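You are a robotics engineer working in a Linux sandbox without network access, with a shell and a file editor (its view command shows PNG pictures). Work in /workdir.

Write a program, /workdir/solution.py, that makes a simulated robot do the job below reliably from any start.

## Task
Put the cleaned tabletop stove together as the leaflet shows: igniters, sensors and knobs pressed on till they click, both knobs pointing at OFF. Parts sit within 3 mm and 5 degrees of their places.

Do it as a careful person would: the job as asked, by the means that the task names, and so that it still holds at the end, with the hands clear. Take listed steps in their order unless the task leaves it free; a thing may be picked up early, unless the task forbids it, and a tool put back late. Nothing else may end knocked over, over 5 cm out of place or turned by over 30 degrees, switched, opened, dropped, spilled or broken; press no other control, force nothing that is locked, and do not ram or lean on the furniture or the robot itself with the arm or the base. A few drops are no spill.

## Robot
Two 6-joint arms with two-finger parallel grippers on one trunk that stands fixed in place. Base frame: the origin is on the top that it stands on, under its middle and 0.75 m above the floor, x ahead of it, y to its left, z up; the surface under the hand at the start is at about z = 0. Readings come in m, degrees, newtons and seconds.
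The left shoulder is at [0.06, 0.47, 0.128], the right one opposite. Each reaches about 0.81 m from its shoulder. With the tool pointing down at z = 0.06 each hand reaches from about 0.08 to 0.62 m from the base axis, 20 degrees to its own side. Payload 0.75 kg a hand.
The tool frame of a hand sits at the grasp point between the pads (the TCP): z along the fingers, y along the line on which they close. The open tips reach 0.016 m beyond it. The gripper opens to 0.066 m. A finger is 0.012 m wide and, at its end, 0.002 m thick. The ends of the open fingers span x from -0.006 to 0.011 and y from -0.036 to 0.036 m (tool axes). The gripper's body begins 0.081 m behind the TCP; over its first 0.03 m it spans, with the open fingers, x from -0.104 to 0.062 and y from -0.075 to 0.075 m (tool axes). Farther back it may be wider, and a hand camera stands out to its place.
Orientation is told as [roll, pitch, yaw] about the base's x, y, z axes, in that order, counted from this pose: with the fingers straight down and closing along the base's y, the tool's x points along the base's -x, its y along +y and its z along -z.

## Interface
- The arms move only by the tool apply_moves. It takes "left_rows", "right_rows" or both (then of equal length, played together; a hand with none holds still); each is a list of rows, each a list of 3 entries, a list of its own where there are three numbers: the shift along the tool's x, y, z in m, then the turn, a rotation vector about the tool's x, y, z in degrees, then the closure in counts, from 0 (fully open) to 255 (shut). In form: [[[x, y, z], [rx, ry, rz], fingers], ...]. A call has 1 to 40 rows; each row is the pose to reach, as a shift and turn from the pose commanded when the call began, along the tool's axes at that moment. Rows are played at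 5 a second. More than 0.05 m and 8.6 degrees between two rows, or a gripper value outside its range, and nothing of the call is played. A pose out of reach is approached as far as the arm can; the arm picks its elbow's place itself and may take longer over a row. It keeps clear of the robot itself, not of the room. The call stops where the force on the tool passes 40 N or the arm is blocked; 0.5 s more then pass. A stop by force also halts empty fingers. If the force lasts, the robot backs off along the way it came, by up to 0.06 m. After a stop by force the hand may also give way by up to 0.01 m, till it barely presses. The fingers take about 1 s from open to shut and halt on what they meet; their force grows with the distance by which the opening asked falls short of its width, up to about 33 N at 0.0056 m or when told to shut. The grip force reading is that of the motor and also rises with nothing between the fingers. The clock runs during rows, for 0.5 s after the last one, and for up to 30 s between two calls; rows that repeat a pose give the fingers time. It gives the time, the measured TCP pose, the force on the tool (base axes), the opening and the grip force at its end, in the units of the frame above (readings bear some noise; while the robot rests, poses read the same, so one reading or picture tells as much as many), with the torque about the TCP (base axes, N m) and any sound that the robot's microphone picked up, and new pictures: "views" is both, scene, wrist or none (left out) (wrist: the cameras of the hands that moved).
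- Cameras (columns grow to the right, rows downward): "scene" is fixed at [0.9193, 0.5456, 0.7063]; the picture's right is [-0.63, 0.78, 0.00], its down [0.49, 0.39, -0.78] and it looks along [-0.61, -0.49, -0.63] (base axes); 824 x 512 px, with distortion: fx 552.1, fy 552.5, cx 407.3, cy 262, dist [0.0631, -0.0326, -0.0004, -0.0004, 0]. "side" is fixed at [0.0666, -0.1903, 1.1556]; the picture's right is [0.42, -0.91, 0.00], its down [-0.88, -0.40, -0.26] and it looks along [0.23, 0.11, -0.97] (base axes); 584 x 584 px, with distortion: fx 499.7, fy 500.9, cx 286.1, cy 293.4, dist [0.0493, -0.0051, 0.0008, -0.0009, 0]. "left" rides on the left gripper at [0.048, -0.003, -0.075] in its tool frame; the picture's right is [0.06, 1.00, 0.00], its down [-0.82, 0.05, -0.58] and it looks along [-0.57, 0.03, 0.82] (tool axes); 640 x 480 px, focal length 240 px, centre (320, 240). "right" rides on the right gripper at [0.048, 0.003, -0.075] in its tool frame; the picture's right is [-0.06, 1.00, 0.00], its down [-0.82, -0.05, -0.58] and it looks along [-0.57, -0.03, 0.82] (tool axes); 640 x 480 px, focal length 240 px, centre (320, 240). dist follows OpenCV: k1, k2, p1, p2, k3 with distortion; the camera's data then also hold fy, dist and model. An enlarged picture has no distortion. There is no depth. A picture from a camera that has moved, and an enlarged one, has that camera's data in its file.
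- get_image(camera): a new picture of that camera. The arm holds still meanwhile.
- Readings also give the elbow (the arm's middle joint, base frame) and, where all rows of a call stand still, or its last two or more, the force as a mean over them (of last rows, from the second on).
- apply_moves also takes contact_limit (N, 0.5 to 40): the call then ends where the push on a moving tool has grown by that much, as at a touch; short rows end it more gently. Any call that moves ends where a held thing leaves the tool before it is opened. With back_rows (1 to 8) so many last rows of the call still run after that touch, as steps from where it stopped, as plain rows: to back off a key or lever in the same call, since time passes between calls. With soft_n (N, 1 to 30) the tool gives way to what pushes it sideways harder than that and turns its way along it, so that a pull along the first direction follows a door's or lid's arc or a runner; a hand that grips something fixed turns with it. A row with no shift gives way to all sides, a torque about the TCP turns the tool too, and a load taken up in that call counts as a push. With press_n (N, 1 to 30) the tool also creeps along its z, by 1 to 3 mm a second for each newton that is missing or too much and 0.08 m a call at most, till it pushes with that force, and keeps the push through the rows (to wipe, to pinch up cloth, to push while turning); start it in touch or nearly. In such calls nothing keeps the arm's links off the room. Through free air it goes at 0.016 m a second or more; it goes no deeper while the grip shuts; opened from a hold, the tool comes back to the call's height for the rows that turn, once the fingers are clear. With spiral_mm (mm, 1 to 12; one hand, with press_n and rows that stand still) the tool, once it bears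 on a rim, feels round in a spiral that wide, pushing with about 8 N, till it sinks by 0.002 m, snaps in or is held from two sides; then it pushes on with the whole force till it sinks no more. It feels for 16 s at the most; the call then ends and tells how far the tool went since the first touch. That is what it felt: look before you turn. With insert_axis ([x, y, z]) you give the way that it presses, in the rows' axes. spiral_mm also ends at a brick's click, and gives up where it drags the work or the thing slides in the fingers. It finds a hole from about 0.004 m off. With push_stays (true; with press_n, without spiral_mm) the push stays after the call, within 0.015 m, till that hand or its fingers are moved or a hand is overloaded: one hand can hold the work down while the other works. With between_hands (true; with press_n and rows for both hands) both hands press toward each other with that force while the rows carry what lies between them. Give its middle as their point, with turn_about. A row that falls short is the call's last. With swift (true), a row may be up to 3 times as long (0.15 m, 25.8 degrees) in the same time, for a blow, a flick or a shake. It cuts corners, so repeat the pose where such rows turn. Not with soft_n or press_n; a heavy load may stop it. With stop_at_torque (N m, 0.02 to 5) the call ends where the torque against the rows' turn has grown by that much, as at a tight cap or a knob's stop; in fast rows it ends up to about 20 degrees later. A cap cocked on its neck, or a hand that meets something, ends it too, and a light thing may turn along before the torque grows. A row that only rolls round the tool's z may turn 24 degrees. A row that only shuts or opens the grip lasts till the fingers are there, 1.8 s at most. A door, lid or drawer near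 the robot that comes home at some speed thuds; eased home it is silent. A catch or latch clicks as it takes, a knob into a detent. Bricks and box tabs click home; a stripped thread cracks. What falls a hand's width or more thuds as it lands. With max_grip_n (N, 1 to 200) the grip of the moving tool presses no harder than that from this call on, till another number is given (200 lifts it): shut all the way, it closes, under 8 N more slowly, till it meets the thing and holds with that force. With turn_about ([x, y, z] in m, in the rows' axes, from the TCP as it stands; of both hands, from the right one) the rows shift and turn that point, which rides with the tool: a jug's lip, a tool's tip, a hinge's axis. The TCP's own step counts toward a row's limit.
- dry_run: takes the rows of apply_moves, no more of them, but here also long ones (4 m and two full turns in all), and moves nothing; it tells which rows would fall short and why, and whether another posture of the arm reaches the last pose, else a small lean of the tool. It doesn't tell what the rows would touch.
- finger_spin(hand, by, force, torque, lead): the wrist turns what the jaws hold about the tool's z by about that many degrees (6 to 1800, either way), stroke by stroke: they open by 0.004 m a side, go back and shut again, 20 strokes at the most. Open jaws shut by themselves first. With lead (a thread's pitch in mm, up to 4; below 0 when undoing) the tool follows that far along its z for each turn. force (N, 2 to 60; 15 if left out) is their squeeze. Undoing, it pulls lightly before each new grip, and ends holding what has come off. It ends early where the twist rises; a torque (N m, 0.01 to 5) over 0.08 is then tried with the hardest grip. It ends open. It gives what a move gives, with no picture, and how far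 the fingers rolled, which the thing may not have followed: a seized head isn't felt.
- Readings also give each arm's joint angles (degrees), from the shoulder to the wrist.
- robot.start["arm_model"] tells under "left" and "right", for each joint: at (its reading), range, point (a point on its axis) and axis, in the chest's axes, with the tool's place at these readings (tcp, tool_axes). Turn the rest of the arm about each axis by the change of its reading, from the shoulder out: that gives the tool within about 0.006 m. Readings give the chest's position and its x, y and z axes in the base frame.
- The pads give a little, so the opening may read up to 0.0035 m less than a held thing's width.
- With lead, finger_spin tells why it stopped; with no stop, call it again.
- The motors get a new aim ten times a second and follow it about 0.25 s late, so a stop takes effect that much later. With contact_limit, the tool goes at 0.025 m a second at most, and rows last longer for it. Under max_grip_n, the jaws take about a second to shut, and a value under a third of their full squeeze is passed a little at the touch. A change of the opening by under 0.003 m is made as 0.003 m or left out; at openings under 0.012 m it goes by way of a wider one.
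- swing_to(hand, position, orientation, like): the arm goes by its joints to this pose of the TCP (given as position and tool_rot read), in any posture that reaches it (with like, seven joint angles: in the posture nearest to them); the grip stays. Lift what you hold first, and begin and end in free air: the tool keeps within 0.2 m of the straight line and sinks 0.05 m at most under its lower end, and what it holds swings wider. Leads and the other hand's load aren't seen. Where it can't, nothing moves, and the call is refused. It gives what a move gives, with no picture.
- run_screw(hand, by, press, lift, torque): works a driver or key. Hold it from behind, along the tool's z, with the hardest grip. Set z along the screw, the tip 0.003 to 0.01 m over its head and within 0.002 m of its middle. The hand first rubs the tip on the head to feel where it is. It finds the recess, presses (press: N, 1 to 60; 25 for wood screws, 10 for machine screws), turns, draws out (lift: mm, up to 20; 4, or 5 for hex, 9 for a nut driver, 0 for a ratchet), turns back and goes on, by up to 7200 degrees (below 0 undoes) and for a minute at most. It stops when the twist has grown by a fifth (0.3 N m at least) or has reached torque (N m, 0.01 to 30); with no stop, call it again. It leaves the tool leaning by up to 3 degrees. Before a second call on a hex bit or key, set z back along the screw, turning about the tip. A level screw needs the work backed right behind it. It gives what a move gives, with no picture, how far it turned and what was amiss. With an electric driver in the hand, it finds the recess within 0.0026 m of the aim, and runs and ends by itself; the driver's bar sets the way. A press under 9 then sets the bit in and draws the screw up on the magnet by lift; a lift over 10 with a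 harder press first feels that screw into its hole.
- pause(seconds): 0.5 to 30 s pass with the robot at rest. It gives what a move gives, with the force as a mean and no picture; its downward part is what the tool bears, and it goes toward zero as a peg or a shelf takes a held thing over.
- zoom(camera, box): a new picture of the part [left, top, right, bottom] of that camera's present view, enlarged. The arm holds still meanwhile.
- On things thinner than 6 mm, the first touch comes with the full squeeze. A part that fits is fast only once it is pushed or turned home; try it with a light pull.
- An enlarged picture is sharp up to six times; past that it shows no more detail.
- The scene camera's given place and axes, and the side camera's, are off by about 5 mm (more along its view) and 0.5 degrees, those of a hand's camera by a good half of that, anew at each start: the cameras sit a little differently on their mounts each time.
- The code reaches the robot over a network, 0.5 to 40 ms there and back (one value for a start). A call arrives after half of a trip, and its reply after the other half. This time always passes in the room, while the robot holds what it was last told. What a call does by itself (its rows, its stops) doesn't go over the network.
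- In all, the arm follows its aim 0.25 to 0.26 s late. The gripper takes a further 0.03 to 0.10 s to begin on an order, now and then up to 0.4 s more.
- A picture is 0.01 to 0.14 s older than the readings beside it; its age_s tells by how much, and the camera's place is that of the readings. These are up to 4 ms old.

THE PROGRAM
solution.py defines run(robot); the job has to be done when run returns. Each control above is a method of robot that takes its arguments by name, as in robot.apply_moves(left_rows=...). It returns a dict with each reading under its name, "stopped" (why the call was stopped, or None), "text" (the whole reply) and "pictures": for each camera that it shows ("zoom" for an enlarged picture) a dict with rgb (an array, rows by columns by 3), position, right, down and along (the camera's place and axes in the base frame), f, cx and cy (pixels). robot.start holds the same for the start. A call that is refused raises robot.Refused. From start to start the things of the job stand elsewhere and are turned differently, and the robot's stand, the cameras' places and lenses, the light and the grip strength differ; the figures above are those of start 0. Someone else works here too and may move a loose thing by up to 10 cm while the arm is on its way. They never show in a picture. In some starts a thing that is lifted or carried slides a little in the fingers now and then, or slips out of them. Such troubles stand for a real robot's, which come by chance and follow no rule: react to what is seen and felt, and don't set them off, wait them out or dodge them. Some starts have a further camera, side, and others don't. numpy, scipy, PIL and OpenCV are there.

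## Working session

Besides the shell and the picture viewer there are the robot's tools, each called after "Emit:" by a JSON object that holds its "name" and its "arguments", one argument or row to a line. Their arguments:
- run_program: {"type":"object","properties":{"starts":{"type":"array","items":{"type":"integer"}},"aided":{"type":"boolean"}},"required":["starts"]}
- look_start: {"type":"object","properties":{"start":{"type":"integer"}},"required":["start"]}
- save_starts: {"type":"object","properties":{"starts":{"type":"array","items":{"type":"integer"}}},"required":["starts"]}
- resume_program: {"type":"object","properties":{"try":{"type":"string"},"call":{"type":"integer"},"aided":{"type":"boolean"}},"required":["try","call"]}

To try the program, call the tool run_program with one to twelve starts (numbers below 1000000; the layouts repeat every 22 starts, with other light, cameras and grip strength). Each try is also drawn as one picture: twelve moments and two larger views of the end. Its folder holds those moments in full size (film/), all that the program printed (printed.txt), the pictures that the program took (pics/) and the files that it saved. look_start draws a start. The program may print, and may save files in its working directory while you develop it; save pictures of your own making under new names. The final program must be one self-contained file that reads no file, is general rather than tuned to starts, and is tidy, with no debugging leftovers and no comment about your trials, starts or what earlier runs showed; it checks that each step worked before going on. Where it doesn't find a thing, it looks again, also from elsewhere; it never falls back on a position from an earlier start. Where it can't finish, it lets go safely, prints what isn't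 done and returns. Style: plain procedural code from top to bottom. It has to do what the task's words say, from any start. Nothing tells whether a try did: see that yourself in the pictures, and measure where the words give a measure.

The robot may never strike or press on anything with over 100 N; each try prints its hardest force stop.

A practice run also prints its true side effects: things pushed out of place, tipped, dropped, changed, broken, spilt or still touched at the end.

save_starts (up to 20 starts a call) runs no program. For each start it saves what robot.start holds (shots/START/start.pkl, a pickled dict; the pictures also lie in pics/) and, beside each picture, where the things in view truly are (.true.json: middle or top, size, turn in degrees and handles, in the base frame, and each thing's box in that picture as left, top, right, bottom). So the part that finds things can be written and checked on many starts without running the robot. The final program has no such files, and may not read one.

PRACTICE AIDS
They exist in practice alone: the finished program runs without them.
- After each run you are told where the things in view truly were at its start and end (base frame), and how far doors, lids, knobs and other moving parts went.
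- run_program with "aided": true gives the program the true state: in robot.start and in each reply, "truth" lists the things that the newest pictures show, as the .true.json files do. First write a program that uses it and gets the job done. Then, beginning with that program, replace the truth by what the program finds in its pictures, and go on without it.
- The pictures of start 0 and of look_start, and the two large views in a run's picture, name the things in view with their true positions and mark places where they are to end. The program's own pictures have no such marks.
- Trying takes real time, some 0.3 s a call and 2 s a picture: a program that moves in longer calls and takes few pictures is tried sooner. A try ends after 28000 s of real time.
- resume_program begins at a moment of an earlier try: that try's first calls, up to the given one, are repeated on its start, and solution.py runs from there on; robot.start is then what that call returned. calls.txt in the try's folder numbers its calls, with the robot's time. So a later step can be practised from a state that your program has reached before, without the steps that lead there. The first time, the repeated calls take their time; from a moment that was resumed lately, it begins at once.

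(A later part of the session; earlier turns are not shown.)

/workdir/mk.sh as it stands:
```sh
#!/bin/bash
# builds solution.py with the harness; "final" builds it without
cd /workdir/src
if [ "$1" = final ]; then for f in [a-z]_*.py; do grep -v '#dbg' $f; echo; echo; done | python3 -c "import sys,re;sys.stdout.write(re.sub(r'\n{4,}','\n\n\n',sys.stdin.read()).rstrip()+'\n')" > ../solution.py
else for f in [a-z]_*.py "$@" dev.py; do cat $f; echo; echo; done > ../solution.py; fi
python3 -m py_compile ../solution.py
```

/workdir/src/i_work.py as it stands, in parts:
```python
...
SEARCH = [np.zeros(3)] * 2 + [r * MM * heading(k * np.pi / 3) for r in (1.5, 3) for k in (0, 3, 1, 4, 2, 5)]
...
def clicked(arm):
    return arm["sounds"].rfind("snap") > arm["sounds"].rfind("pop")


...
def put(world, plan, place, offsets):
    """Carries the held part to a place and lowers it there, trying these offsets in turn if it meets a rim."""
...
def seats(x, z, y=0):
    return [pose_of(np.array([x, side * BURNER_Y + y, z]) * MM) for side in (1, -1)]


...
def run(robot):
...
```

```bash
cd /workdir && wc -l solution.py && ls && cat src/i_work.py
```

```text
1420 solution.py
__pycache__
ba.py
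ba1.py
ba2.py
blob.py
c0.py
cal.py
cal2.py
exp.py
fing.py
lagfit.py
lib0.py
lib1.py
lib2.py
lm.py
mk.sh
mont.py
off.py
pics
runs
shots
show.py
sol_027.py
solution.py
src
src_022
src_027
src_029
start0
tmp
tri.py
# ---------------------------------------------------------------- taking and fitting a part

# Offsets from its place at which a part is tried in turn.
SEARCH = [np.zeros(3)] * 2 + [r * MM * heading(k * np.pi / 3) for r in (1.5, 3) for k in (0, 3, 1, 4, 2, 5)]


def frame_for(thing):
    """The part of the picture that shows a thing in or under the fingers."""
    return WHOLE if KINDS[thing["name"]]["hole"] else NEARER


def distance_between(pose, other):
    """How far two poses are apart, counting a turn by what it does 20 mm from the middle."""
    return np.abs(pose - other)[:3].dot([0.02, 0, 0, 1]).max()


def approach(world, thing, plan):
    """Brings the hand over a thing, with two looks on the way down; tells if all still stands as it was planned for."""
    arm = plan["arm"]
    planned = [(other, other["pose"]) for other in world["things"] if other["pose"] is not None]
    top = max(solid[:, 2].max() for solid in solids_of(thing))
    for clearance in (max(0.09 - top, 0.045), 0.018):
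        hand = thing["pose"] @ plan["turn"] @ plan["grip"]
        hand = raised(hand, top + clearance - hand[2, 3])
        if clearance > 0.04:
            travel(world, arm, hand, plan["opening"])
        else:
            follow(arm, arc(arm, hand_at(arm), hand, 0.015))
        take_stock(world, look(arm, frame_for(thing)), thing)
        if not thing["seen"] or any(distance_between(other["pose"], pose) > 7 * MM for other, pose in planned):
            dbg('MOVED')  #dbg
            return False
    return True


def grasp(thing, plan, pose):
    """Lowers the hand on a thing at this pose, shuts the fingers and checks by their gap that they hold it.

    On a burner it grips higher, so as to leave the part beneath alone.
    """
    arm = plan["arm"]
    lower(arm, raised(pose @ plan["grip"], 3 * MM if pose[2, 3] > STOVE_TOP + 20 * MM else 0))
    set_fingers(arm, 0)
    dbg('gap',arm['gap'],round(plan['held'],4),arm['reply'][arm['name']+'_gripper_force'])  #dbg
    if abs(arm["gap"] - plan["held"]) > 1.6 * MM:
        mislay(thing, thing["pose"])
        raise Trouble("the grip missed it")
    arm["load"], arm["in_hand"], plan["source"] = thing, inverse(hand_at(arm)) @ pose, pose
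    arm["in_hand"][1, 3] = inverse(plan["grip"])[1, 3]


def measure_load(arm):
    """Corrects where the held part lies in the hand; it may have slid along the fingers or turned between them.

    Returns the share of its outline that was found.
    """
    view = look(arm, frame_for(arm["load"]))
    shape = [(moved(arm["in_hand"], solid), change) for solid, change in KINDS[arm["load"]["name"]]["shape"]]
    spread = [1.2 * MM, 0.8 * MM, 0.6 * MM, 0.7 * DEG, 2 * DEG, 0.3 * DEG]
    best, slip, most = 0.45, np.eye(4), 0
    for x, y, z, turn in itertools.product((0, -2, 2), (0, -1.5, 1.5), (0, 1.5, 3, 5), (0, -6, 6)):
        guess = view["hand"] @ pose_of(np.array([x, y, z]) * MM, (0, turn * DEG, 0))
        pose, share = fit_shape([view], shape, guess, spread, 1.5 * MM)
        change = inverse(view["hand"]) @ pose
        merit = share - np.abs([change[0, 3] / MM, change[2, 3] / MM, turn_of(change)[1] / DEG]) @ (0.015, 0.03, 0.008)
        most = max(most, share)
        if merit > best and share > 0.58:
            best, slip = merit, change
    dbg('in hand',view['id'],round(best,2),round(most,2),slip[:3,3]/MM,turn_of(slip)/DEG,arm['gap'])  #dbg
    arm["in_hand"] = slip @ arm["in_hand"]
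    return most


def load_at(arm):
    return hand_at(arm) @ arm["in_hand"]


def sink(arm, place, entry):
    """Lowers the held part until it rests, steering it to a place while it is above the entry height.

    Returns how high above that place it then is.
    """
    point, home, free = arm["in_hand"][:3, 3], place @ inverse(arm["in_hand"]), arm["push"]
    for _ in range(24):
        height = (load_at(arm) - place)[2, 3]
        if height < 0.5 * MM:
            break
        if arm["push"] < free + 3.5:
            drop = 4 * MM if 5 * MM < height < entry - 3 * MM else 2.3 * MM
            step_down(arm, raised(home, height - drop) if height > entry else raised(hand_at(arm), -drop), point)
        else:
            play(arm, [arm["aim"] + lead_for(arm, point, 2.5)] * 2)
            if (load_at(arm) - place)[2, 3] > height - 0.6 * MM:
                break
        dbg('  sink',(load_at(arm)-place)[:3,3]/MM,arm['push'])  #dbg
    dbg('rests',(load_at(arm)-place)[:3,3]/MM,arm['push'],free)  #dbg
    return (load_at(arm) - place)[2, 3]


def clicked(arm):
    return arm["sounds"].rfind("snap") > arm["sounds"].rfind("pop")


def press(arm):
    """Pushes down harder and harder, within what the arm allows, until there is a click."""
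    for _ in range(9):
        if clicked(arm) or arm["push"] > 29:
            break
        play(arm, [arm["aim"] + lead_for(arm, (0, 0, 0), 4)] * 2)
        dbg('  press',hand_at(arm)[:3,3]/MM,arm['push'])  #dbg
    dbg('pressed',arm['push'],arm['sounds'])  #dbg


def let_go(arm, opening):
    """Stops pushing, opens the fingers and lifts them clear."""
    relax(arm)
    arm["load"] = None
    set_fingers(arm, opening)
    follow(arm, arc(arm, hand_at(arm), raised(hand_at(arm), 0.05), 0.012))


def put(world, plan, place, offsets):
    """Carries the held part to a place and lowers it there, trying these offsets in turn if it meets a rim."""
    arm, thing = plan["arm"], plan["arm"]["load"]
    part = KINDS[thing["name"]]
    entry = part["entry"] * MM
    for offset in offsets:
        target = pose_of(offset) @ place
        travel(world, arm, raised(target @ inverse(arm["in_hand"]), 0.062 if part["hole"] else entry + 0.028))
        if abs(arm["gap"] - plan["held"]) > 2.5 * MM or measure_load(arm) < part["shown"]:
            raise Trouble("it has shifted in the fingers")
        lower(arm, raised(target @ inverse(arm["in_hand"]), entry + 2.5 * MM), arm["in_hand"][:3, 3])
        if sink(arm, target, entry) < (5.5 if part["clicks"] else 2.6) * MM:
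            return
    raise Trouble("it would not go in")


def sits_right(arm, thing, place):
    """Looks whether a part sits at its place, from two heights if need be."""
    part = KINDS[thing["name"]]
    spread = [2 * MM, 2 * MM, 0.3 * MM, 0.3 * DEG, 0.3 * DEG, 4 * DEG if part["mark"] else 1e-6]
    for again in (False, True):
        if again:
            follow(arm, arc(arm, hand_at(arm), raised(hand_at(arm), 0.03)))
        view = look(arm, frame_for(thing))
        pose, share = fit_shape([view], part["shape"], place, spread, 4 * MM)
        off = inverse(place) @ pose
        dbg('check',view['id'],round(share,2),(pose-place)[:3,3]/MM,turn_of(off)/DEG)  #dbg
        thing.update(pose=pose if share > 0.5 else place, seen=share > 0.5, fallen=share <= 0.5)
        if share > 0.5 and np.hypot(*off[:2, 3]) < 2.4 * MM and abs(yaw_of(off)) < 3 * DEG:
            return True
    return False


def install(world, thing, plan):
    """Puts the held part on its seat, presses it if it is to click, checks it, and sets it right if need be."""
    arm, part, place = plan["arm"], KINDS[thing["name"]], plan["place"]
    arm["sounds"] = ""
    for attempt in range(4):
        if attempt and part["clicks"]:
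            lower(arm, raised(place @ plan["grip"], part["clicks"] * MM))
            set_fingers(arm, 0)
        else:
            if attempt:
                grasp(thing, plan, thing["pose"])
            put(world, plan, place, SEARCH)
        if part["clicks"]:
            press(arm)
        thing["pose"] = place
        let_go(arm, plan["opening"])
        right = sits_right(arm, thing, place)
        home = clicked(arm) if part["clicks"] else thing["seen"]
        if right and home or not thing["seen"]:
            break
    if not home:
        mislay(thing, thing["pose"])
        raise Trouble("it did not click" if part["clicks"] else "it does not sit right")
    if not right:
        print("The %s is on its seat, but was not seen to sit exactly right." % thing["name"])
    thing["fitted"] = True


def set_down(world, plan, place):
    """Puts the held part on the table, feeling for it since the part may hang lower than thought."""
    arm = plan["arm"]
    hand = place @ inverse(arm["in_hand"])
    travel(world, arm, raised(hand, 0.07))
    lower(arm, raised(hand, 0.04), arm["in_hand"][:3, 3])
    sink(arm, place, 0.035)
    mislay(arm["load"], load_at(arm))
    let_go(arm, plan["opening"])


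def recover(world, plan):
    """Frees the hand after a trouble; what it still holds goes back on the table."""
    arm, thing = plan["arm"], plan["arm"]["load"]
    if thing and arm["gap"] > plan["held"] / 2:
        try:
            follow(arm, arc(arm, hand_at(arm), raised(hand_at(arm), 0.05)))
            set_down(world, plan, plan["place" if thing["fallen"] else "source"])
        except Trouble as trouble:
            print("putting back the %s: %s" % (thing["name"], trouble))
    if arm["load"]:
        mislay(thing, load_at(arm))
    if arm["closure"] == 255:
        let_go(arm, plan["opening"])


# ---------------------------------------------------------------- the job

def seats(x, z, y=0):
    return [pose_of(np.array([x, side * BURNER_Y + y, z]) * MM) for side in (1, -1)]


def leaflet():
    """The leaflet's steps: the parts' names with their seats on the stove, the left burner's before the right's."""
    steps = [("flame sensor", seats(PIN[0], PLATE_TOP, -PIN[1])), ("igniter", seats(PIN[0], PLATE_TOP, PIN[1])),
             ("drip ring", seats(0, 0))]
    for name, z in (("burner base", 4.8), ("flame ring", 27.5), ("burner cap", 37.5)):
        steps += [(size + name, [seat]) for size, seat in zip(("large ", "small "), seats(0, z))]
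    return steps + [("pan support", seats(0, 0)), ("bezel", seats(VALVE_X, 0)), ("knob", seats(VALVE_X, 8))]


def fill_seat(world, name, seat):
    """Fits a part of this kind on a seat of the stove, trying again after troubles."""
    things = [thing for thing in world["things"] if thing["name"] == name and not thing["fitted"]]
    TAG[0]=name  #dbg
    for _ in range(10):
        plan = None
        try:
            if not all(find(world, thing) for thing in things):
                break
            thing = max(things, key=lambda thing: thing["pose"][1, 3] + 10 * thing["pose"][2, 3])
            plan = plan_fitting(world, thing, world["stove"] @ seat)
            direct = plan["cost"] < 40 and not thing["fallen"]
            if not direct:
                plan = plan_aside(world, thing, world["stove"] @ seat)
            if plan["cost"] > 200:
                mislay(thing, thing["pose"])
                plan = None
                raise Trouble("there is no room to grip it")
            dbg('==' if direct else '=aside=',name,plan['arm']['name'],round(plan['cost'],1),'pitch',round(np.arctan2(-plan['grip'][0,2],-plan['grip'][2,2])/DEG),thing['pose'][:3,3],*([] if direct else ['to',plan['place'][:3,3],'tilt',round(tilt_of(plan['place'])/DEG)]))  #dbg
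            if not approach(world, thing, plan):
                continue
            grasp(thing, plan, thing["pose"] @ plan["turn"])
            if direct:
                return install(world, thing, plan)
            set_down(world, plan, plan["place"])
        except Trouble as trouble:
            print("%s: %s" % (name, trouble))
            dbg('TROUBLE',name,trouble)  #dbg
            if plan:
                recover(world, plan)
    raise Trouble("the %s could not be fitted" % name)


def run(robot):
    arms = [new_arm(robot, name) for name in ("left", "right")]
    steps = [(name, seat) for name, places in leaflet() for seat in places]
    world = None
    try:
        for arm in arms:
            swing(arm, parking_pose(arm))
        world = new_world(arms, calibrate(arms))
        LOG['world']=world; dbg('stove',world['stove'][:3,3],yaw_of(world['stove'])/DEG,*[a['offsets']/DEG for a in arms])  #dbg
        survey(world, survey_spots(world, SURVEY_SPOTS), world["things"])
        while steps:
            fill_seat(world, *steps[0])
            steps.pop(0)
        print("The stove is put together.")
    except Trouble as trouble:
        print("Stopped: %s. Not fitted: %s." % (trouble, ", ".join(name for name, _ in steps)))
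    for arm in arms if world else []:
        try:
            carry(world, arm, parking_pose(arm))
        except Trouble as trouble:
            print("parking the %s arm: %s" % (arm["name"], trouble))
```

```bash
cd /workdir && cp -r src src_pre_final && python3 - <<'E'
import re
p='src/i_work.py'
s=open(p).read()
s=s.replace('''def put(world, plan, place, offsets):
    """Carries the held part to a place and lowers it there, trying these offsets in turn if it meets a rim."""''','''def put(world, plan, place):
    """Carries the held part to a place and lowers it there, trying a little to each side if it meets a rim."""''')
s=s.replace("for offset in offsets:\n        target","for offset in SEARCH:\n        target")
s=s.replace("put(world, plan, place, SEARCH)","put(world, plan, place)")
s=s.replace('if right and home or not thing["seen"]:','if (right and home) or not thing["seen"]:')
s=s.replace('''def clicked(arm):
''','''def clicked(arm):
    """Whether a part was heard to snap home, and not to come off again."""
''')
s=s.replace('''def seats(x, z, y=0):
''','''def seats(x, z, y=0):
    """The same seat at the left and at the right burner, in the stove's frame, from its measures in mm."""
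''')
s=s.replace('''def run(robot):
''','''def run(robot):
    """Measures the arms and the stove, finds the parts, fits them in the leaflet's order and clears the hands."""
''')
open(p,'w').write(s)
E
./mk.sh final && python3 -c "import solution" && awk 'length>120' solution.py | wc -l && sed -n 1,470p solution.py
```

```text
0
"""Puts the tabletop stove together, in the order of its leaflet.

Each arm first calibrates itself and its hand camera on the bare stove. The parts are then found on the
table and fitted one by one: looked at, gripped, measured in the hand, lowered or pressed home, and checked.
Lengths are in metres and angles in radians; a pose is a 4 x 4 matrix in the base frame.
"""
import itertools

import cv2
import numpy as np
from scipy.ndimage import gaussian_filter1d
from scipy.optimize import lsq_linear
from scipy.spatial.transform import Rotation

MM = 0.001
DEG = np.pi / 180
UP = np.array([0.0, 0.0, 1.0])


class Trouble(Exception):
    """A step did not work out."""


# ---------------------------------------------------------------- poses

def pose_of(position=(0, 0, 0), turn=(0, 0, 0)):
    pose = np.eye(4)
    pose[:3, :3] = cv2.Rodrigues(np.array(turn, float))[0]
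    pose[:3, 3] = position
    return pose


def spin(angle):
    return pose_of(turn=(0, 0, angle))


def raised(pose, height):
    return pose_of(height * UP) @ pose


def inverse(pose):
    return np.linalg.inv(pose)


def moved(pose, points):
    return np.asarray(points) @ pose[:3, :3].T + pose[:3, 3]


def turn_of(pose):
    return Rotation.from_matrix(pose[:3, :3]).as_rotvec()


def yaw_of(pose):
    return np.arctan2(pose[1, 0], pose[0, 0])


def tilt_of(pose):
    return np.arccos(np.clip(pose[2, 2], -1, 1))


def wrapped(angle, period=2 * np.pi):
    return (angle + period / 2) % period - period / 2


def heading(angle):
    return np.array([np.cos(angle), np.sin(angle), 0.0])


def unit(vectors):
    return vectors / (np.linalg.norm(vectors, axis=-1, keepdims=True) + 1e-12)


def hand_pose(position, yaw=0.0, pitch=0.0, roll=0.0):
    """A pose of the hand, with the angles counted from fingers straight down."""
    return pose_of(position) @ spin(yaw) @ pose_of(turn=(0, pitch, 0)) @ pose_of(turn=(roll, 0, 0)) @ FINGERS_DOWN


def best_fit(residuals, spread, start=None, rounds=4):
    """The parameters that make the residuals small, given their prior spread around zero; outliers count little."""
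    spread = np.asarray(spread, float)
    x = np.zeros(len(spread)) if start is None else start / spread
    for _ in range(rounds):
        error = residuals(x * spread)
        slope = np.array([(residuals((x + step) * spread) - error) / 1e-3 for step in 1e-3 * np.eye(len(x))]).T
        for _ in range(3):
            weighted = slope.T / (1 + error ** 2)
            step = -np.linalg.solve(weighted @ slope + np.eye(len(x)), weighted @ error + x)
            x, error = x + step, error + slope @ step
    return x * spread


# ---------------------------------------------------------------- the arms

FINGERS_DOWN = np.diag([-1.0, 1.0, -1.0, 1.0])
UPPER_ARM = np.array([0.0595, 0.0, 0.3])
FOREARM = 0.3
WRIST_TO_TCP = 0.1997
TCP_TO_TIPS = pose_of((4 * MM, 0, 16.5 * MM))  # A hand's pose is that of the point between its fingers' ends.
FULL_GAP = 0.0659
# The joints' working ranges in degrees; the waist counts inward, where the trunk is in its way.
JOINTS_LOW, JOINTS_HIGH = np.array([-58, -95, 36, -80, 22, -168]), np.array([75.3, 64, 165, 80, 120, 168])
JOINTS_SPARE = np.array([0.7, 4, 12, 60, 4, 6])  # by how much those ranges may be passed on the way
STIFFNESS = np.array([200.0, 240.0, 230.0, 80.0, 150.0, 40.0])  # N m per radian, shoulder to wrist


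def new_arm(robot, name):
    """An arm's state: its readings, its last aim, its calibration (offsets and mount) and what it holds."""
    side = 1 if name == "left" else -1
    picture = robot.start["pictures"][name]
    arm = dict(robot=robot, name=name, side=side, shoulder=np.array([0.06, 0.47 * side, 0.128]),
               units=np.array([-side, 1, 1, 1, 1, 1]) * DEG, offsets=np.zeros(6), closure=0, load=None, sounds="")
    take_readings(arm, robot.start)
    arm["told_mount"] = arm["mount"] = inverse(tcp_pose(arm, arm["joints"])) @ camera_pose(picture)
    arm["aim"] = arm["joints"]
    return arm


def tcp_pose(arm, q):
    """The pose of the TCP at these joint angles, as the robot itself reckons it."""
    upper = pose_of(arm["shoulder"]) @ spin(q[0]) @ pose_of(turn=(0, q[1], 0))
    wrist = upper @ pose_of(UPPER_ARM, (0, q[2], 0)) @ pose_of(FOREARM * UP, (0, 0, q[3]))
    return wrist @ pose_of(turn=(0, q[4], 0)) @ pose_of(WRIST_TO_TCP * UP, (0, 0, q[5]))


def tcp_joints(arm, tcp):
    """The joint angles that the robot takes for a pose of the TCP."""
    wrist = tcp[:3, 3] - WRIST_TO_TCP * tcp[:3, 2] - arm["shoulder"]
    upper, kink = np.linalg.norm(UPPER_ARM), np.arctan2(UPPER_ARM[0], UPPER_ARM[2])
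    bend = np.arccos(np.clip((wrist @ wrist - upper ** 2 - FOREARM ** 2) / (2 * upper * FOREARM), -1, 1))
    waist = np.arctan2(wrist[1], wrist[0])
    lean = np.arctan2(np.hypot(*wrist[:2]), wrist[2])
    lean -= np.arctan2(FOREARM * np.sin(bend), upper + FOREARM * np.cos(bend))
    rest = (spin(waist) @ pose_of(turn=(0, lean + bend, 0))).T @ tcp
    return np.array([waist, lean - kink, bend + kink, np.arctan2(rest[1, 2], rest[0, 2]),
                     np.arccos(np.clip(rest[2, 2], -1, 1)), np.arctan2(rest[2, 1], -rest[2, 0])])


def hand_at(arm, q=None):
    """Where the hand truly is at these joint readings."""
    return tcp_pose(arm, (arm["joints"] if q is None else q) + arm["offsets"]) @ TCP_TO_TIPS


def joints_for(arm, hand):
    return tcp_joints(arm, hand @ inverse(TCP_TO_TIPS)) - arm["offsets"]


def wrist_of(hand):
    return moved(hand, -TCP_TO_TIPS[:3, 3] - WRIST_TO_TCP * UP)


def reachable(arm, hand):
    q = joints_for(arm, hand) / arm["units"]
    return bool(np.all(q > JOINTS_LOW) and np.all(q < JOINTS_HIGH))


def take_readings(arm, reply):
    name = arm["name"]
    roll, pitch, yaw = np.array(reply[name + "_tool_rot"]) * DEG
    arm["joints"] = tcp_joints(arm, hand_pose(reply[name + "_position"], yaw, pitch, roll))
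    arm["gap"] = reply[name + "_finger_gap"]
    arm["push"] = reply[name + "_contact_force"][2]
    arm["sounds"] += str(reply.get("heard") or "")


def joint_lag(arm, q):
    """How far the joints rest from their aim under their own weight, and by how much friction widens that."""
    out = np.hypot(*(wrist_of(hand_at(arm, q)) - arm["shoulder"])[:2])
    sag = np.array([0, 2.8 * out - 0.3, 0.55, 0, 0, 0])
    friction = np.array([0.14, max(1.9 * out - 0.25, 0.15), 0.45, 0.2, 0.22, 0.2])
    return sag * DEG, friction * DEG


def order(arm, control, **arguments):
    """Calls one of the robot's controls, and raises Trouble if it is refused, is stopped or falls short."""
    try:
        reply = getattr(arm["robot"], control)(**arguments)
    except arm["robot"].Refused as refusal:
        raise Trouble(str(refusal))
    take_readings(arm, reply)
    if reply["stopped"] or "out of reach" in reply["text"]:
        arm["aim"] = arm["joints"]
        raise Trouble(reply["stopped"] or "the arm fell short")


def play(arm, aims):
    """Sends the joints through these aims, one a row."""
    poses = [tcp_pose(arm, arm["aim"])]
    for before, aim in zip([arm["aim"]] + aims, aims):
        step = inverse(poses[-1]) @ tcp_pose(arm, aim)
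        count = 1 + int(max(np.linalg.norm(step[:3, 3]) / 0.042, np.linalg.norm(turn_of(step)) / (7.5 * DEG)))
        poses += [tcp_pose(arm, before + (aim - before) * (k + 1) / count) for k in range(count)]
    for first in range(0, len(poses) - 1, 40):
        steps = [inverse(poses[first]) @ pose for pose in poses[first + 1:first + 41]]
        rows = [[step[:3, 3].tolist(), (turn_of(step) / DEG).tolist(), arm["closure"]] for step in steps]
        order(arm, "apply_moves", **{arm["name"] + "_rows": rows}, views="none")
    arm["aim"] = aims[-1]


def joints_near(arm, hand):
    """Joint angles for a pose; if it is too far off, the hand leans outward about its fingertips."""
    low, high = JOINTS_LOW - JOINTS_SPARE, JOINTS_HIGH + JOINTS_SPARE
    about = pose_of(hand[:3, 3])
    axis = np.cross(unit((hand[:3, 3] - arm["shoulder"]) * [1, 1, 0]), UP)
    for lean in np.arange(0, 30, 0.5) * DEG:
        q = joints_for(arm, about @ pose_of(turn=lean * axis) @ inverse(about) @ hand) / arm["units"]
        if q[2] > low[2]:
            break
    return np.clip(q, low, high) * arm["units"]


def follow(arm, hands, rest=1):
    """Moves the hand along these poses, aiming past them by the lag to expect."""
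    aims, last = [], arm["joints"]
    for hand in hands:
        q = joints_near(arm, hand)
        sag, friction = joint_lag(arm, q)
        aims.append(q - sag + friction * np.tanh((q - last) / (0.1 * DEG)))
        last = q
    play(arm, aims + aims[-1:] * rest)


def step_down(arm, goal, point):
    """Brings a point of the hand slowly to its place at a lower pose.

    Shoulder, elbow and wrist only turn on the way they turn in a descent, so that their friction keeps its sign.
    """
    def miss(q):
        hand = hand_at(arm, q)
        shift = moved(goal, point) - moved(hand, point)
        return np.r_[shift / (0.2, 0.2, 0.6) / MM, turn_of(goal @ inverse(hand)) / DEG]

    q = arm["joints"]
    slope = np.array([miss(q) - miss(q + step) for step in 1e-5 * np.eye(6)]).T / 1e-5
    step = lsq_linear(slope, miss(q), ([-1, 0, 0, 0, -1, -1], [1, 1, 1, 1e-9, 0, 1]), "bvls").x
    start = np.where([0, 1, 1, 0, 1, 0], arm["aim"], q + joint_lag(arm, q)[1] * np.tanh(step / (0.04 * DEG)))
    count = 2 + int(max(moved(hand_at(arm), point)[2] - moved(goal, point)[2], 0) / (3 * MM))
    play(arm, [start + step * min((k + 1) / count, 1) for k in range(count + 1)])


def lower(arm, goal, point=(0, 0, 0)):
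    """Lowers the hand to a pose in ever shorter steps; a stretched arm first has to take its shoulder back."""
    for _ in range(9):
        height = moved(hand_at(arm), point)[2] - moved(goal, point)[2]
        if height < 1 * MM:
            break
        halfway = raised(goal, max(0.5 * height - 1.5 * MM, 0))
        if height > 18 * MM and joints_for(arm, halfway)[1] < arm["joints"][1] - 1 * DEG:
            follow(arm, arc(arm, hand_at(arm), halfway, 0.01))
        else:
            step_down(arm, halfway, point)


def lead_for(arm, point, force):
    """By how much the joints' aim has to lead for a point of the hand to push straight down with this force."""
    heights = [moved(hand_at(arm, arm["joints"] + step), point)[2] for step in 1e-4 * np.eye(7, 6)]
    return -force * (np.array(heights[:6]) - heights[6]) / 1e-4 / STIFFNESS


def relax(arm):
    """Takes the aim back to where the arm is, so that it pushes on nothing."""
    play(arm, [arm["joints"] - joint_lag(arm, arm["joints"])[0]] * 2)


def set_fingers(arm, gap):
    arm["closure"] = int(np.clip(255 * (1 - gap / FULL_GAP), 0, 255))
    play(arm, [arm["aim"]] * 2)


def swing(arm, hand):
    """Moves through free air to a pose given outright, after which the arm's aim is known exactly."""
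    q = joints_for(arm, hand)
    aim = q - joint_lag(arm, q)[0]
    tcp = tcp_pose(arm, aim)
    angles = Rotation.from_matrix((tcp @ FINGERS_DOWN)[:3, :3]).as_euler("xyz", degrees=True)
    like = np.insert(aim / DEG * [-arm["side"], 1, 1, -arm["side"], 1, -arm["side"]], 2, 0)
    order(arm, "swing_to", hand=arm["name"], position=tcp[:3, 3].tolist(), orientation=angles.tolist(),
          like=like.tolist())
    arm["aim"] = aim


def polar(arm, hand):
    """The wrist's distance and bearing from the shoulder, the hand's height, and its angles from that bearing."""
    wrist = wrist_of(hand) - arm["shoulder"]
    bearing = np.arctan2(wrist[1], wrist[0])
    roll, pitch, yaw = Rotation.from_matrix((hand @ FINGERS_DOWN)[:3, :3]).as_euler("xyz")
    return np.array([np.hypot(*wrist[:2]), bearing, hand[2, 3], wrapped(yaw - bearing), pitch, roll])


def from_polar(arm, place):
    out, bearing, height, yaw, pitch, roll = place
    hand = hand_pose((0, 0, 0), bearing + yaw, pitch, roll)
    hand[:3, 3] = arm["shoulder"] + out * heading(bearing) - wrist_of(hand)
    hand[2, 3] = height
    return hand


def arc(arm, start, end, pace=0.03):
    """Poses from start to end, round the shoulder, about a pace apart."""
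    a, b = polar(arm, start), polar(arm, end)
    count = 1 + int(np.linalg.norm((b - a) * [1, 0.45, 1, 0.28, 0.28, 0.28]) / pace)
    return [from_polar(arm, a + (b - a) * (k + 1) / count) for k in range(count)]


# ---------------------------------------------------------------- pictures and outlines

WHOLE, NEARER = (0, 0, 640, 480), (120, 0, 520, 300)  # a hand camera's picture, and the part ahead of the fingers
FOCAL = 240.3
# How the colour changes outward across an edge, as weights for red, green and blue.
BRIGHTER, DARKER, WARMER, LESS_RED = (0.33, 0.33, 0.33), (-0.33, -0.33, -0.33), (0.8, 0.5, -0.7), (-1, 0.3, 0.9)


def rings(*profile, at=(0, 0), count=72):
    """Points on level circles, each given as (radius, height) in mm."""
    angles = np.arange(count) * 2 * np.pi / count
    return MM * np.vstack([np.c_[at[0] + r * np.cos(angles), at[1] + r * np.sin(angles), np.full(count, z)]
                           for r, z in profile])


def block(xs, ys, zs):
    """The corners of a box, given in mm."""
    return MM * np.array(list(itertools.product(xs, ys, zs)), float)


def finger(sign, gap):
    """The corners of one finger in the hand's frame."""
    corners = np.vstack([block((-5.2, 5.2), (0, 1.4), (0,)), block((-30, 24), (5.5, 29), (-68,))])
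    return (corners + [0, gap / 2, 0]) * [1, sign, 1]


def camera_pose(picture):
    pose = pose_of(picture["position"])
    pose[:3, :3] = Rotation.from_matrix(np.array([picture["right"], picture["down"], picture["along"]]).T).as_matrix()
    return pose


def camera_at(arm, q):
    return tcp_pose(arm, q + arm["offsets"]) @ arm["mount"]


def look(arm, box=WHOLE):
    """A picture of the hand's camera, with where that camera truly is and what the fingers hide in it."""
    robot, name = arm["robot"], arm["name"]
    reply = robot.get_image(camera=name) if box == WHOLE else robot.zoom(camera=name, box=list(box))
    picture = next(iter(reply["pictures"].values()))
    view = dict(arm=arm, image=picture["rgb"].astype(np.float32), f=picture["f"], gap=arm["gap"],
                centre=np.array([picture["cx"], picture["cy"]]), joints=arm["joints"])
    place_view(view)
    return view


def place_view(view):
    view["hand"] = hand_at(view["arm"], view["joints"])
    view["camera"] = camera_at(view["arm"], view["joints"])
    view["hidden"] = covered(view, [moved(view["hand"], finger(sign, view["gap"])) for sign in (-1, 1)], 2)


def project(view, points, camera=None):
    camera = view["camera"] if camera is None else camera
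    local = (points - camera[:3, 3]) @ camera[:3, :3]
    return view["centre"] + view["f"] * local[..., :2] / np.maximum(local[..., 2:], 1e-3)


def covered(view, solids, margin):
    """The pixels that convex solids cover, widened by a margin in pixels of the whole picture."""
    mask = np.zeros(view["image"].shape[:2], np.uint8)
    for solid in solids:
        hull = cv2.convexHull(np.clip(project(view, solid), -9999, 9999).astype(np.int32))
        cv2.fillConvexPoly(mask, hull, 1)
        cv2.polylines(mask, [hull], True, 1, 1 + int(2 * margin * view["f"] / FOCAL))
    return mask > 0


def in_sight(view, pixels):
    rows, columns = view["hidden"].shape
    inside = (pixels > 3).all(-1) & (pixels < [columns - 3, rows - 3]).all(-1)
    spots = np.where(inside[..., None], pixels, 0).astype(int)
    return inside & ~view["hidden"][spots[..., 1], spots[..., 0]]


def outline(view, solid, pose, spacing=4):
    """Points along the outline of a convex solid, in its own frame, with their pixels and outward normals."""
    rays = moved(pose, solid) - view["camera"][:3, 3]
    flat = rays[:, :2] / np.maximum(-rays[:, 2:], 5 * MM)
    corners = solid[cv2.convexHull(flat.astype(np.float32), returnPoints=False)[:, 0]]
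    corners = np.vstack([corners, corners[:1]])
    along = np.r_[0, np.cumsum(np.linalg.norm(np.diff(corners, axis=0), axis=1))]
    count = np.clip(along[-1] * view["f"] / np.linalg.norm(rays.mean(0)) / spacing, 24, 200)
    steps = (np.arange(int(count)) + 0.5) * along[-1] / int(count)
    points, ahead = (np.stack([np.interp(s, along, c) for c in corners.T], 1) for s in (steps, steps + 1e-5))
    pixels = project(view, moved(pose, points))
    return points, pixels, unit(project(view, moved(pose, ahead)) - pixels)[:, ::-1] * [-1, 1]


def sample(image, pixels):
    pixels = (pixels - 0.5).astype(np.float32)
    return cv2.remap(image, pixels[..., 0], pixels[..., 1], cv2.INTER_LINEAR, borderMode=cv2.BORDER_REPLICATE)


def find_edges(view, pixels, normals, reach, change):
    """How far along each normal the nearest strong edge lies, and whether there is one.

    change weighs the colours by how they grow outward across the edge; with None, any change counts.
    """
    steps = np.arange(-reach - 3, reach + 3.01, 0.5)
    lines = pixels[:, None] + steps[:, None] * normals[:, None]
    across = (normals[:, ::-1] * [1, -1])[:, None]
    colours = sum(sample(view["image"], lines + k * across) for k in (-1, 0, 1)) / 3
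    slope = 2 * gaussian_filter1d(colours, 2, axis=1, order=1)[:, 6:-6]
    strength = np.linalg.norm(slope, axis=2) / np.sqrt(3) if change is None else slope @ np.array(change)
    steps = steps[6:-6]
    best = np.argmax(strength * np.exp(-0.5 * (steps / reach) ** 2), axis=1)
    inner = np.clip(best, 1, len(steps) - 2)
    a, b, c = (strength[np.arange(len(best)), inner + k] for k in (-1, 0, 1))
    shift = steps[inner] + 0.25 * np.clip((a - c) / np.minimum(a - 2 * b + c, -1e-6), -2, 2)
    return shift, (best == inner) & (b > 2.5)


def match_edges(view, shape, pose, reach):
    """Looks for the edges of a shape, which is a list of (solid, change).

    Returns its outline points, the edges found for them, the normals, and how many points should have been found.
    """
    found, shown, total = [(np.zeros((0, 3)), np.zeros((0, 2)), np.zeros((0, 2)))], 0, 0
    for solid, change in shape:
        points, pixels, normals = outline(view, solid, pose)
        seen = in_sight(view, pixels)
        shown, total = shown + seen.sum(), total + len(seen)
        if seen.any():
            within = np.clip(np.ptp(pixels, axis=0).max() / 3, 2, reach)
            shift, ok = find_edges(view, pixels[seen], normals[seen], within, change)
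            found.append((points[seen][ok], (pixels[seen] + shift[:, None] * normals[seen])[ok], normals[seen][ok]))
    return tuple(np.concatenate(column) for column in zip(*found)) + (max(shown, min(0.6 * total, 80)),)


def misfit(view, match, pose, camera=None):
    return ((project(view, moved(pose, match[0]), camera) - match[1]) * match[2]).sum(1)


def fit_shape(views, shape, guess, spread, slack, start=None):
    """Fits a shape's outlines to edges up to slack away; spread tells how far it may shift and turn on its own axes.

    Returns the pose and the share of the outline that then lies on an edge.
    """
    def misfits(y):
        pose = guess @ pose_of(y[:3], y[3:])
        return np.concatenate([misfit(view, match, pose) for view, match in zip(views, matches)])

    scale = views[0]["f"] / np.linalg.norm(moved(guess, shape[0][0].mean(0)) - views[0]["camera"][:3, 3])
    near = max(1, 0.35 * MM * scale)
    x = np.zeros(6) if start is None else start
    for reach in np.geomspace(max(slack * scale, 3 * near), 2 * near, 5):
        matches = [match_edges(view, shape, guess @ pose_of(x[:3], x[3:]), reach) for view in views]
        x = best_fit(lambda y: misfits(y) / (reach / 4), spread, x, 2)
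    return guess @ pose_of(x[:3], x[3:]), (np.abs(misfits(x)) < near).sum() / sum(match[3] for match in matches)


def top_view(view, corner, size, height, grain):
    """The picture laid on a level plane, with x down the rows and y along them, and where it shows that plane."""
    x, y = (corner[k] + grain * np.arange(int(size[k] / grain)) for k in (0, 1))
    pixels = project(view, np.stack(np.broadcast_arrays(x[:, None], y[None, :], height), -1))
    return sample(view["image"], pixels), in_sight(view, pixels)


def edge_field(image, seen, floor=2.0):
    """The edges of a picture as complex numbers of twice their angle, near one in size where they are clear."""
    smooth = cv2.GaussianBlur(image, (0, 0), 1.0)
    slope = (cv2.Sobel(smooth, -1, 0, 1) + 1j * cv2.Sobel(smooth, -1, 1, 0)) / 8
    return (slope ** 2).mean(2) / ((np.abs(slope) ** 2).mean(2) + floor ** 2) * seen
```

Emit:
{"name": "run_program", "arguments": {
  "starts": [8,10,12,14,20],
  "aided": false
}}

```text
start 8: the program ran to its end; ended at 997 s after 468 calls; force stops 0; side effects: none; picture: runs/030_start8/film.png
truly, at the start (base frame, m): drip ring middle [0.465, 0.153, 0.008], turned -88.0 degrees; large burner base middle [0.163, 0.189, 0.014], turned -123.0 degrees; large flame ring middle [0.338, 0.273, 0.008], turned -65.0 degrees; large burner cap middle [0.285, 0.38, 0.007], turned -109.0 degrees; pan support middle [0.297, 0.142, 0.034], turned -86.0 degrees; knob bezel middle [0.178, 0.042, 0.004], turned -117.0 degrees; drip ring middle [0.465, -0.443, 0.008], turned -90.0 degrees; small burner base middle [0.187, -0.576, 0.014], turned -86.0 degrees; small flame ring middle [0.371, -0.603, 0.008], turned -76.0 degrees; small burner cap middle [0.514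, -0.559, 0.007], turned -98.0 degrees; pan support middle [0.276, -0.457, 0.034], turned -95.0 degrees; knob bezel middle [0.194, -0.337, 0.004], turned -77.0 degrees; igniter middle [0.218, -0.128, 0.017], turned 180.0 degrees; flame sensor middle [0.187, -0.154, 0.017], turned 156.0 degrees; stove knob middle [0.195, -0.045, 0.013], turned -141.0 degrees; igniter middle [0.242, -0.064, 0.017], turned -176.0 degrees
truly, at the end (base frame, m): drip ring middle [0.428, -0.064, 0.066], turned -105.0 degrees; large burner base middle [0.428, -0.063, 0.077], turned -47.0 degrees; large flame ring middle [0.427, -0.062, 0.093], turned -19.0 degrees; large burner cap middle [0.427, -0.063, 0.102], turned 146.0 degrees; pan support middle [0.297, 0.142, 0.034], turned -86.0 degrees; knob bezel middle [0.178, 0.042, 0.004], turned -117.0 degrees; drip ring middle [0.428, -0.247, 0.066], turned -15.0 degrees; small burner base middle [0.428, -0.247, 0.077], turned -85.0 degrees; small flame ring middle [0.428, -0.247, 0.093], turned 44.0 degrees; small burner cap middle [0.428, -0.247, 0.102], turned -68.0 degrees; pan support middle [0.276, -0.457, 0.034], turned -95.0 degrees; knob bezel middle [0.194, -0.337, 0.004], turned -77.0 degrees; igniter middle [0.402, -0.219, 0.08], turned -90.0 degrees; flame sensor middle [0.402, -0.091, 0.08], turned 142.0 degrees; stove knob middle [0.195, -0.045, 0.013], turned -141.0 degrees; igniter middle [0.402, -0.035, 0.08], turned -71.0 degrees
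Stopped: the pan support could not be fitted. Not fitted: pan support, pan support, bezel, bezel, knob, knob.

start 10: the program ran to its end; ended at 924 s after 542 calls; force stops 0; side effects: none; picture: runs/030_start10/film.png
truly, at the start (base frame, m): drip ring middle [0.495, 0.195, 0.008], turned -86.0 degrees; large burner base middle [0.123, 0.237, 0.014], turned -60.0 degrees; large flame ring middle [0.342, 0.325, 0.008], turned -122.0 degrees; large burner cap middle [0.249, 0.432, 0.007], turned -76.0 degrees; pan support middle [0.285, 0.19, 0.034], turned -94.0 degrees; knob bezel middle [0.142, 0.002, 0.004], turned -74.0 degrees; drip ring middle [0.495, -0.416, 0.008], turned -80.0 degrees; small burner base middle [0.242, -0.536, 0.014], turned -80.0 degrees; small flame ring middle [0.323, -0.549, 0.008], turned -84.0 degrees; small burner cap middle [0.441, -0.545, 0.007], turned -93.0 degrees; pan support middle [0.278, -0.4, 0.034], turned -95.0 degrees; knob bezel middle [0.112, -0.181, 0.004], turned -62.0 degrees; igniter middle [0.232, -0.164, 0.017], turned -144.0 degrees; flame sensor middle [0.193, -0.158, 0.017], turned -155.0 degrees; stove knob middle [0.239, 0.018, 0.013], turned -137.0 degrees; igniter middle [0.198, -0.115, 0.017], turned -166.0 degrees
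truly, at the end (base frame, m): drip ring middle [0.429, -0.014, 0.066], turned -102.0 degrees; large burner base middle [0.428, -0.013, 0.077], turned -76.0 degrees; large flame ring middle [0.428, -0.012, 0.093], turned 147.0 degrees; large burner cap middle [0.428, -0.012, 0.102], turned 149.0 degrees; pan support middle [0.429, -0.014, 0.092], turned 90.0 degrees; knob bezel middle [0.31, -0.014, 0.062], turned 150.0 degrees; drip ring middle [0.428, -0.197, 0.066], turned -82.0 degrees; small burner base middle [0.428, -0.197, 0.077], turned -35.0 degrees; small flame ring middle [0.429, -0.197, 0.093], turned -54.0 degrees; small burner cap middle [0.428, -0.197, 0.102], turned -18.0 degrees; pan support middle [0.428, -0.197, 0.092], turned -90.0 degrees; knob bezel middle [0.31, -0.197, 0.062], turned -46.0 degrees; igniter middle [0.402, -0.169, 0.08], turned -53.0 degrees; flame sensor middle [0.402, -0.225, 0.08], turned -118.0 degrees; stove knob middle [0.31, -0.013, 0.079], turned -90.0 degrees; igniter middle [0.402, 0.015, 0.08], turned -137.0 degrees
The stove is put together.

start 12: the program ran to its end; ended at 1223 s after 676 calls; force stops 0; side effects: none; picture: runs/030_start12/film.png
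truly, at the start (base frame, m): drip ring middle [0.452, 0.124, 0.008], turned -88.0 degrees; large burner base middle [0.177, 0.277, 0.014], turned -61.0 degrees; large flame ring middle [0.355, 0.275, 0.008], turned -86.0 degrees; large burner cap middle [0.327, 0.37, 0.007], turned -83.0 degrees; pan support middle [0.284, 0.147, 0.034], turned -89.0 degrees; knob bezel middle [0.152, -0.054, 0.004], turned -90.0 degrees; drip ring middle [0.44, -0.451, 0.008], turned -74.0 degrees; small burner base middle [0.197, -0.592, 0.014], turned -96.0 degrees; small flame ring middle [0.326, -0.59, 0.008], turned -72.0 degrees; small burner cap middle [0.464, -0.599, 0.007], turned -70.0 degrees; pan support middle [0.26, -0.459, 0.034], turned -88.0 degrees; knob bezel middle [0.19, -0.334, 0.004], turned -83.0 degrees; igniter middle [0.207, -0.124, 0.017], turned -173.0 degrees; flame sensor middle [0.223, -0.095, 0.017], turned -174.0 degrees; stove knob middle [0.225, -0.037, 0.013], turned -97.0 degrees; igniter middle [0.228, -0.161, 0.017], turned 165.0 degrees
truly, at the end (base frame, m): drip ring middle [0.427, -0.063, 0.066], turned -92.0 degrees; large burner base middle [0.428, -0.063, 0.077], turned -14.0 degrees; large flame ring middle [0.428, -0.063, 0.093], turned -37.0 degrees; large burner cap middle [0.428, -0.064, 0.102], turned -35.0 degrees; pan support middle [0.426, -0.062, 0.092], turned 180.0 degrees; knob bezel middle [0.31, -0.063, 0.062], turned 180.0 degrees; drip ring middle [0.429, -0.248, 0.066], turned -85.0 degrees; small burner base middle [0.428, -0.247, 0.077], turned -66.0 degrees; small flame ring middle [0.428, -0.247, 0.093], turned -58.0 degrees; small burner cap middle [0.428, -0.247, 0.102], turned -4.0 degrees; pan support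 middle [0.43, -0.248, 0.092], turned -90.0 degrees; knob bezel middle [0.31, -0.247, 0.062], turned -144.0 degrees; igniter middle [0.402, -0.035, 0.08], turned -156.0 degrees; flame sensor middle [0.402, -0.091, 0.08], turned 152.0 degrees; stove knob middle [0.31, -0.063, 0.079], turned -90.0 degrees; igniter middle [0.402, -0.219, 0.08], turned 90.0 degrees
large burner cap: stopped in row 5 (left hand): the held thing left the tool; the commanded pose is now the measured one
small burner cap: stopped in row 10 (right hand): the held thing left the tool; the commanded pose is now the measured one
pan support: stopped in row 6 (right hand): the held thing left the tool; the commanded pose is now the measured one
The stove is put together.

start 14: the program ran to its end; ended at 859 s after 525 calls; force stops 0; side effects: none; picture: runs/030_start14/film.png
truly, at the start (base frame, m): drip ring middle [0.516, 0.141, 0.008], turned -88.0 degrees; large burner base middle [0.119, 0.2, 0.014], turned -62.0 degrees; large flame ring middle [0.338, 0.288, 0.008], turned -66.0 degrees; large burner cap middle [0.322, 0.402, 0.007], turned -89.0 degrees; pan support middle [0.282, 0.139, 0.034], turned -88.0 degrees; knob bezel middle [0.132, -0.098, 0.004], turned -109.0 degrees; drip ring middle [0.508, -0.455, 0.008], turned -89.0 degrees; small burner base middle [0.181, -0.562, 0.014], turned -119.0 degrees; small flame ring middle [0.396, -0.592, 0.008], turned -68.0 degrees; small burner cap middle [0.514, -0.587, 0.007], turned -120.0 degrees; pan support middle [0.309, -0.464, 0.034], turned -91.0 degrees; knob bezel middle [0.141, -0.301, 0.004], turned -110.0 degrees; igniter middle [0.216, -0.098, 0.017], turned 177.0 degrees; flame sensor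 middle [0.184, -0.156, 0.017], turned 179.0 degrees; stove knob middle [0.233, -0.053, 0.013], turned -90.0 degrees; igniter middle [0.252, -0.098, 0.017], turned -175.0 degrees
truly, at the end (base frame, m): drip ring middle [0.427, -0.063, 0.066], turned -92.0 degrees; large burner base middle [0.428, -0.063, 0.077], turned 14.0 degrees; large flame ring middle [0.428, -0.063, 0.093], turned -21.0 degrees; large burner cap middle [0.428, -0.063, 0.102], turned -58.0 degrees; pan support middle [0.427, -0.062, 0.092], turned -90.0 degrees; knob bezel middle [0.31, -0.063, 0.062], turned -123.0 degrees; drip ring middle [0.428, -0.247, 0.066], turned -102.0 degrees; small burner base middle [0.428, -0.247, 0.077], turned -74.0 degrees; small flame ring middle [0.427, -0.247, 0.093], turned -70.0 degrees; small burner cap middle [0.426, -0.247, 0.102], turned -45.0 degrees; pan support middle [0.427, -0.247, 0.092], turned -90.0 degrees; knob bezel middle [0.311, -0.247, 0.062], turned 178.0 degrees; igniter middle [0.402, -0.035, 0.08], turned 148.0 degrees; flame sensor middle [0.402, -0.091, 0.08], turned 134.0 degrees; stove knob middle [0.31, -0.063, 0.079], turned -90.0 degrees; igniter middle [0.402, -0.219, 0.08], turned 142.0 degrees
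The stove is put together.

start 20: the program ran to its end; ended at 885 s after 530 calls; force stops 0; side effects: none; picture: runs/030_start20/film.png
truly, at the start (base frame, m): drip ring middle [0.501, 0.16, 0.008], turned -94.0 degrees; large burner base middle [0.234, 0.305, 0.014], turned -91.0 degrees; large flame ring middle [0.338, 0.275, 0.008], turned -115.0 degrees; large burner cap middle [0.306, 0.393, 0.007], turned -66.0 degrees; pan support middle [0.263, 0.142, 0.034], turned -88.0 degrees; knob bezel middle [0.234, 0.019, 0.004], turned -84.0 degrees; drip ring middle [0.465, -0.443, 0.008], turned -90.0 degrees; small burner base middle [0.171, -0.586, 0.014], turned -63.0 degrees; small flame ring middle [0.433, -0.594, 0.008], turned -99.0 degrees; small burner cap middle [0.522, -0.555, 0.007], turned -104.0 degrees; pan support middle [0.289, -0.455, 0.034], turned -97.0 degrees; knob bezel middle [0.169, -0.338, 0.004], turned -98.0 degrees; igniter middle [0.254, -0.032, 0.017], turned -151.0 degrees; flame sensor middle [0.243, -0.088, 0.017], turned 160.0 degrees; stove knob middle [0.182, -0.041, 0.013], turned -102.0 degrees; igniter middle [0.204, -0.189, 0.017], turned -174.0 degrees
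truly, at the end (base frame, m): drip ring middle [0.428, -0.062, 0.066], turned -93.0 degrees; large burner base middle [0.428, -0.063, 0.077], turned 164.0 degrees; large flame ring middle [0.429, -0.064, 0.093], turned -70.0 degrees; large burner cap middle [0.428, -0.063, 0.102], turned 174.0 degrees; pan support middle [0.429, -0.061, 0.092], turned 180.0 degrees; knob bezel middle [0.31, -0.064, 0.062], turned -69.0 degrees; drip ring middle [0.429, -0.247, 0.066], turned -87.0 degrees; small burner base middle [0.428, -0.247, 0.077], turned -18.0 degrees; small flame ring middle [0.428, -0.247, 0.093], turned 21.0 degrees; small burner cap middle [0.428, -0.247, 0.102], turned -45.0 degrees; pan support middle [0.428, -0.247, 0.092], turned -90.0 degrees; knob bezel middle [0.31, -0.247, 0.062], turned -128.0 degrees; igniter middle [0.402, -0.035, 0.08], turned -31.0 degrees; flame sensor middle [0.402, -0.091, 0.08], turned -170.0 degrees; stove knob middle [0.31, -0.063, 0.079], turned -90.0 degrees; igniter middle [0.402, -0.219, 0.08], turned 94.0 degrees
The stove is put together.
```

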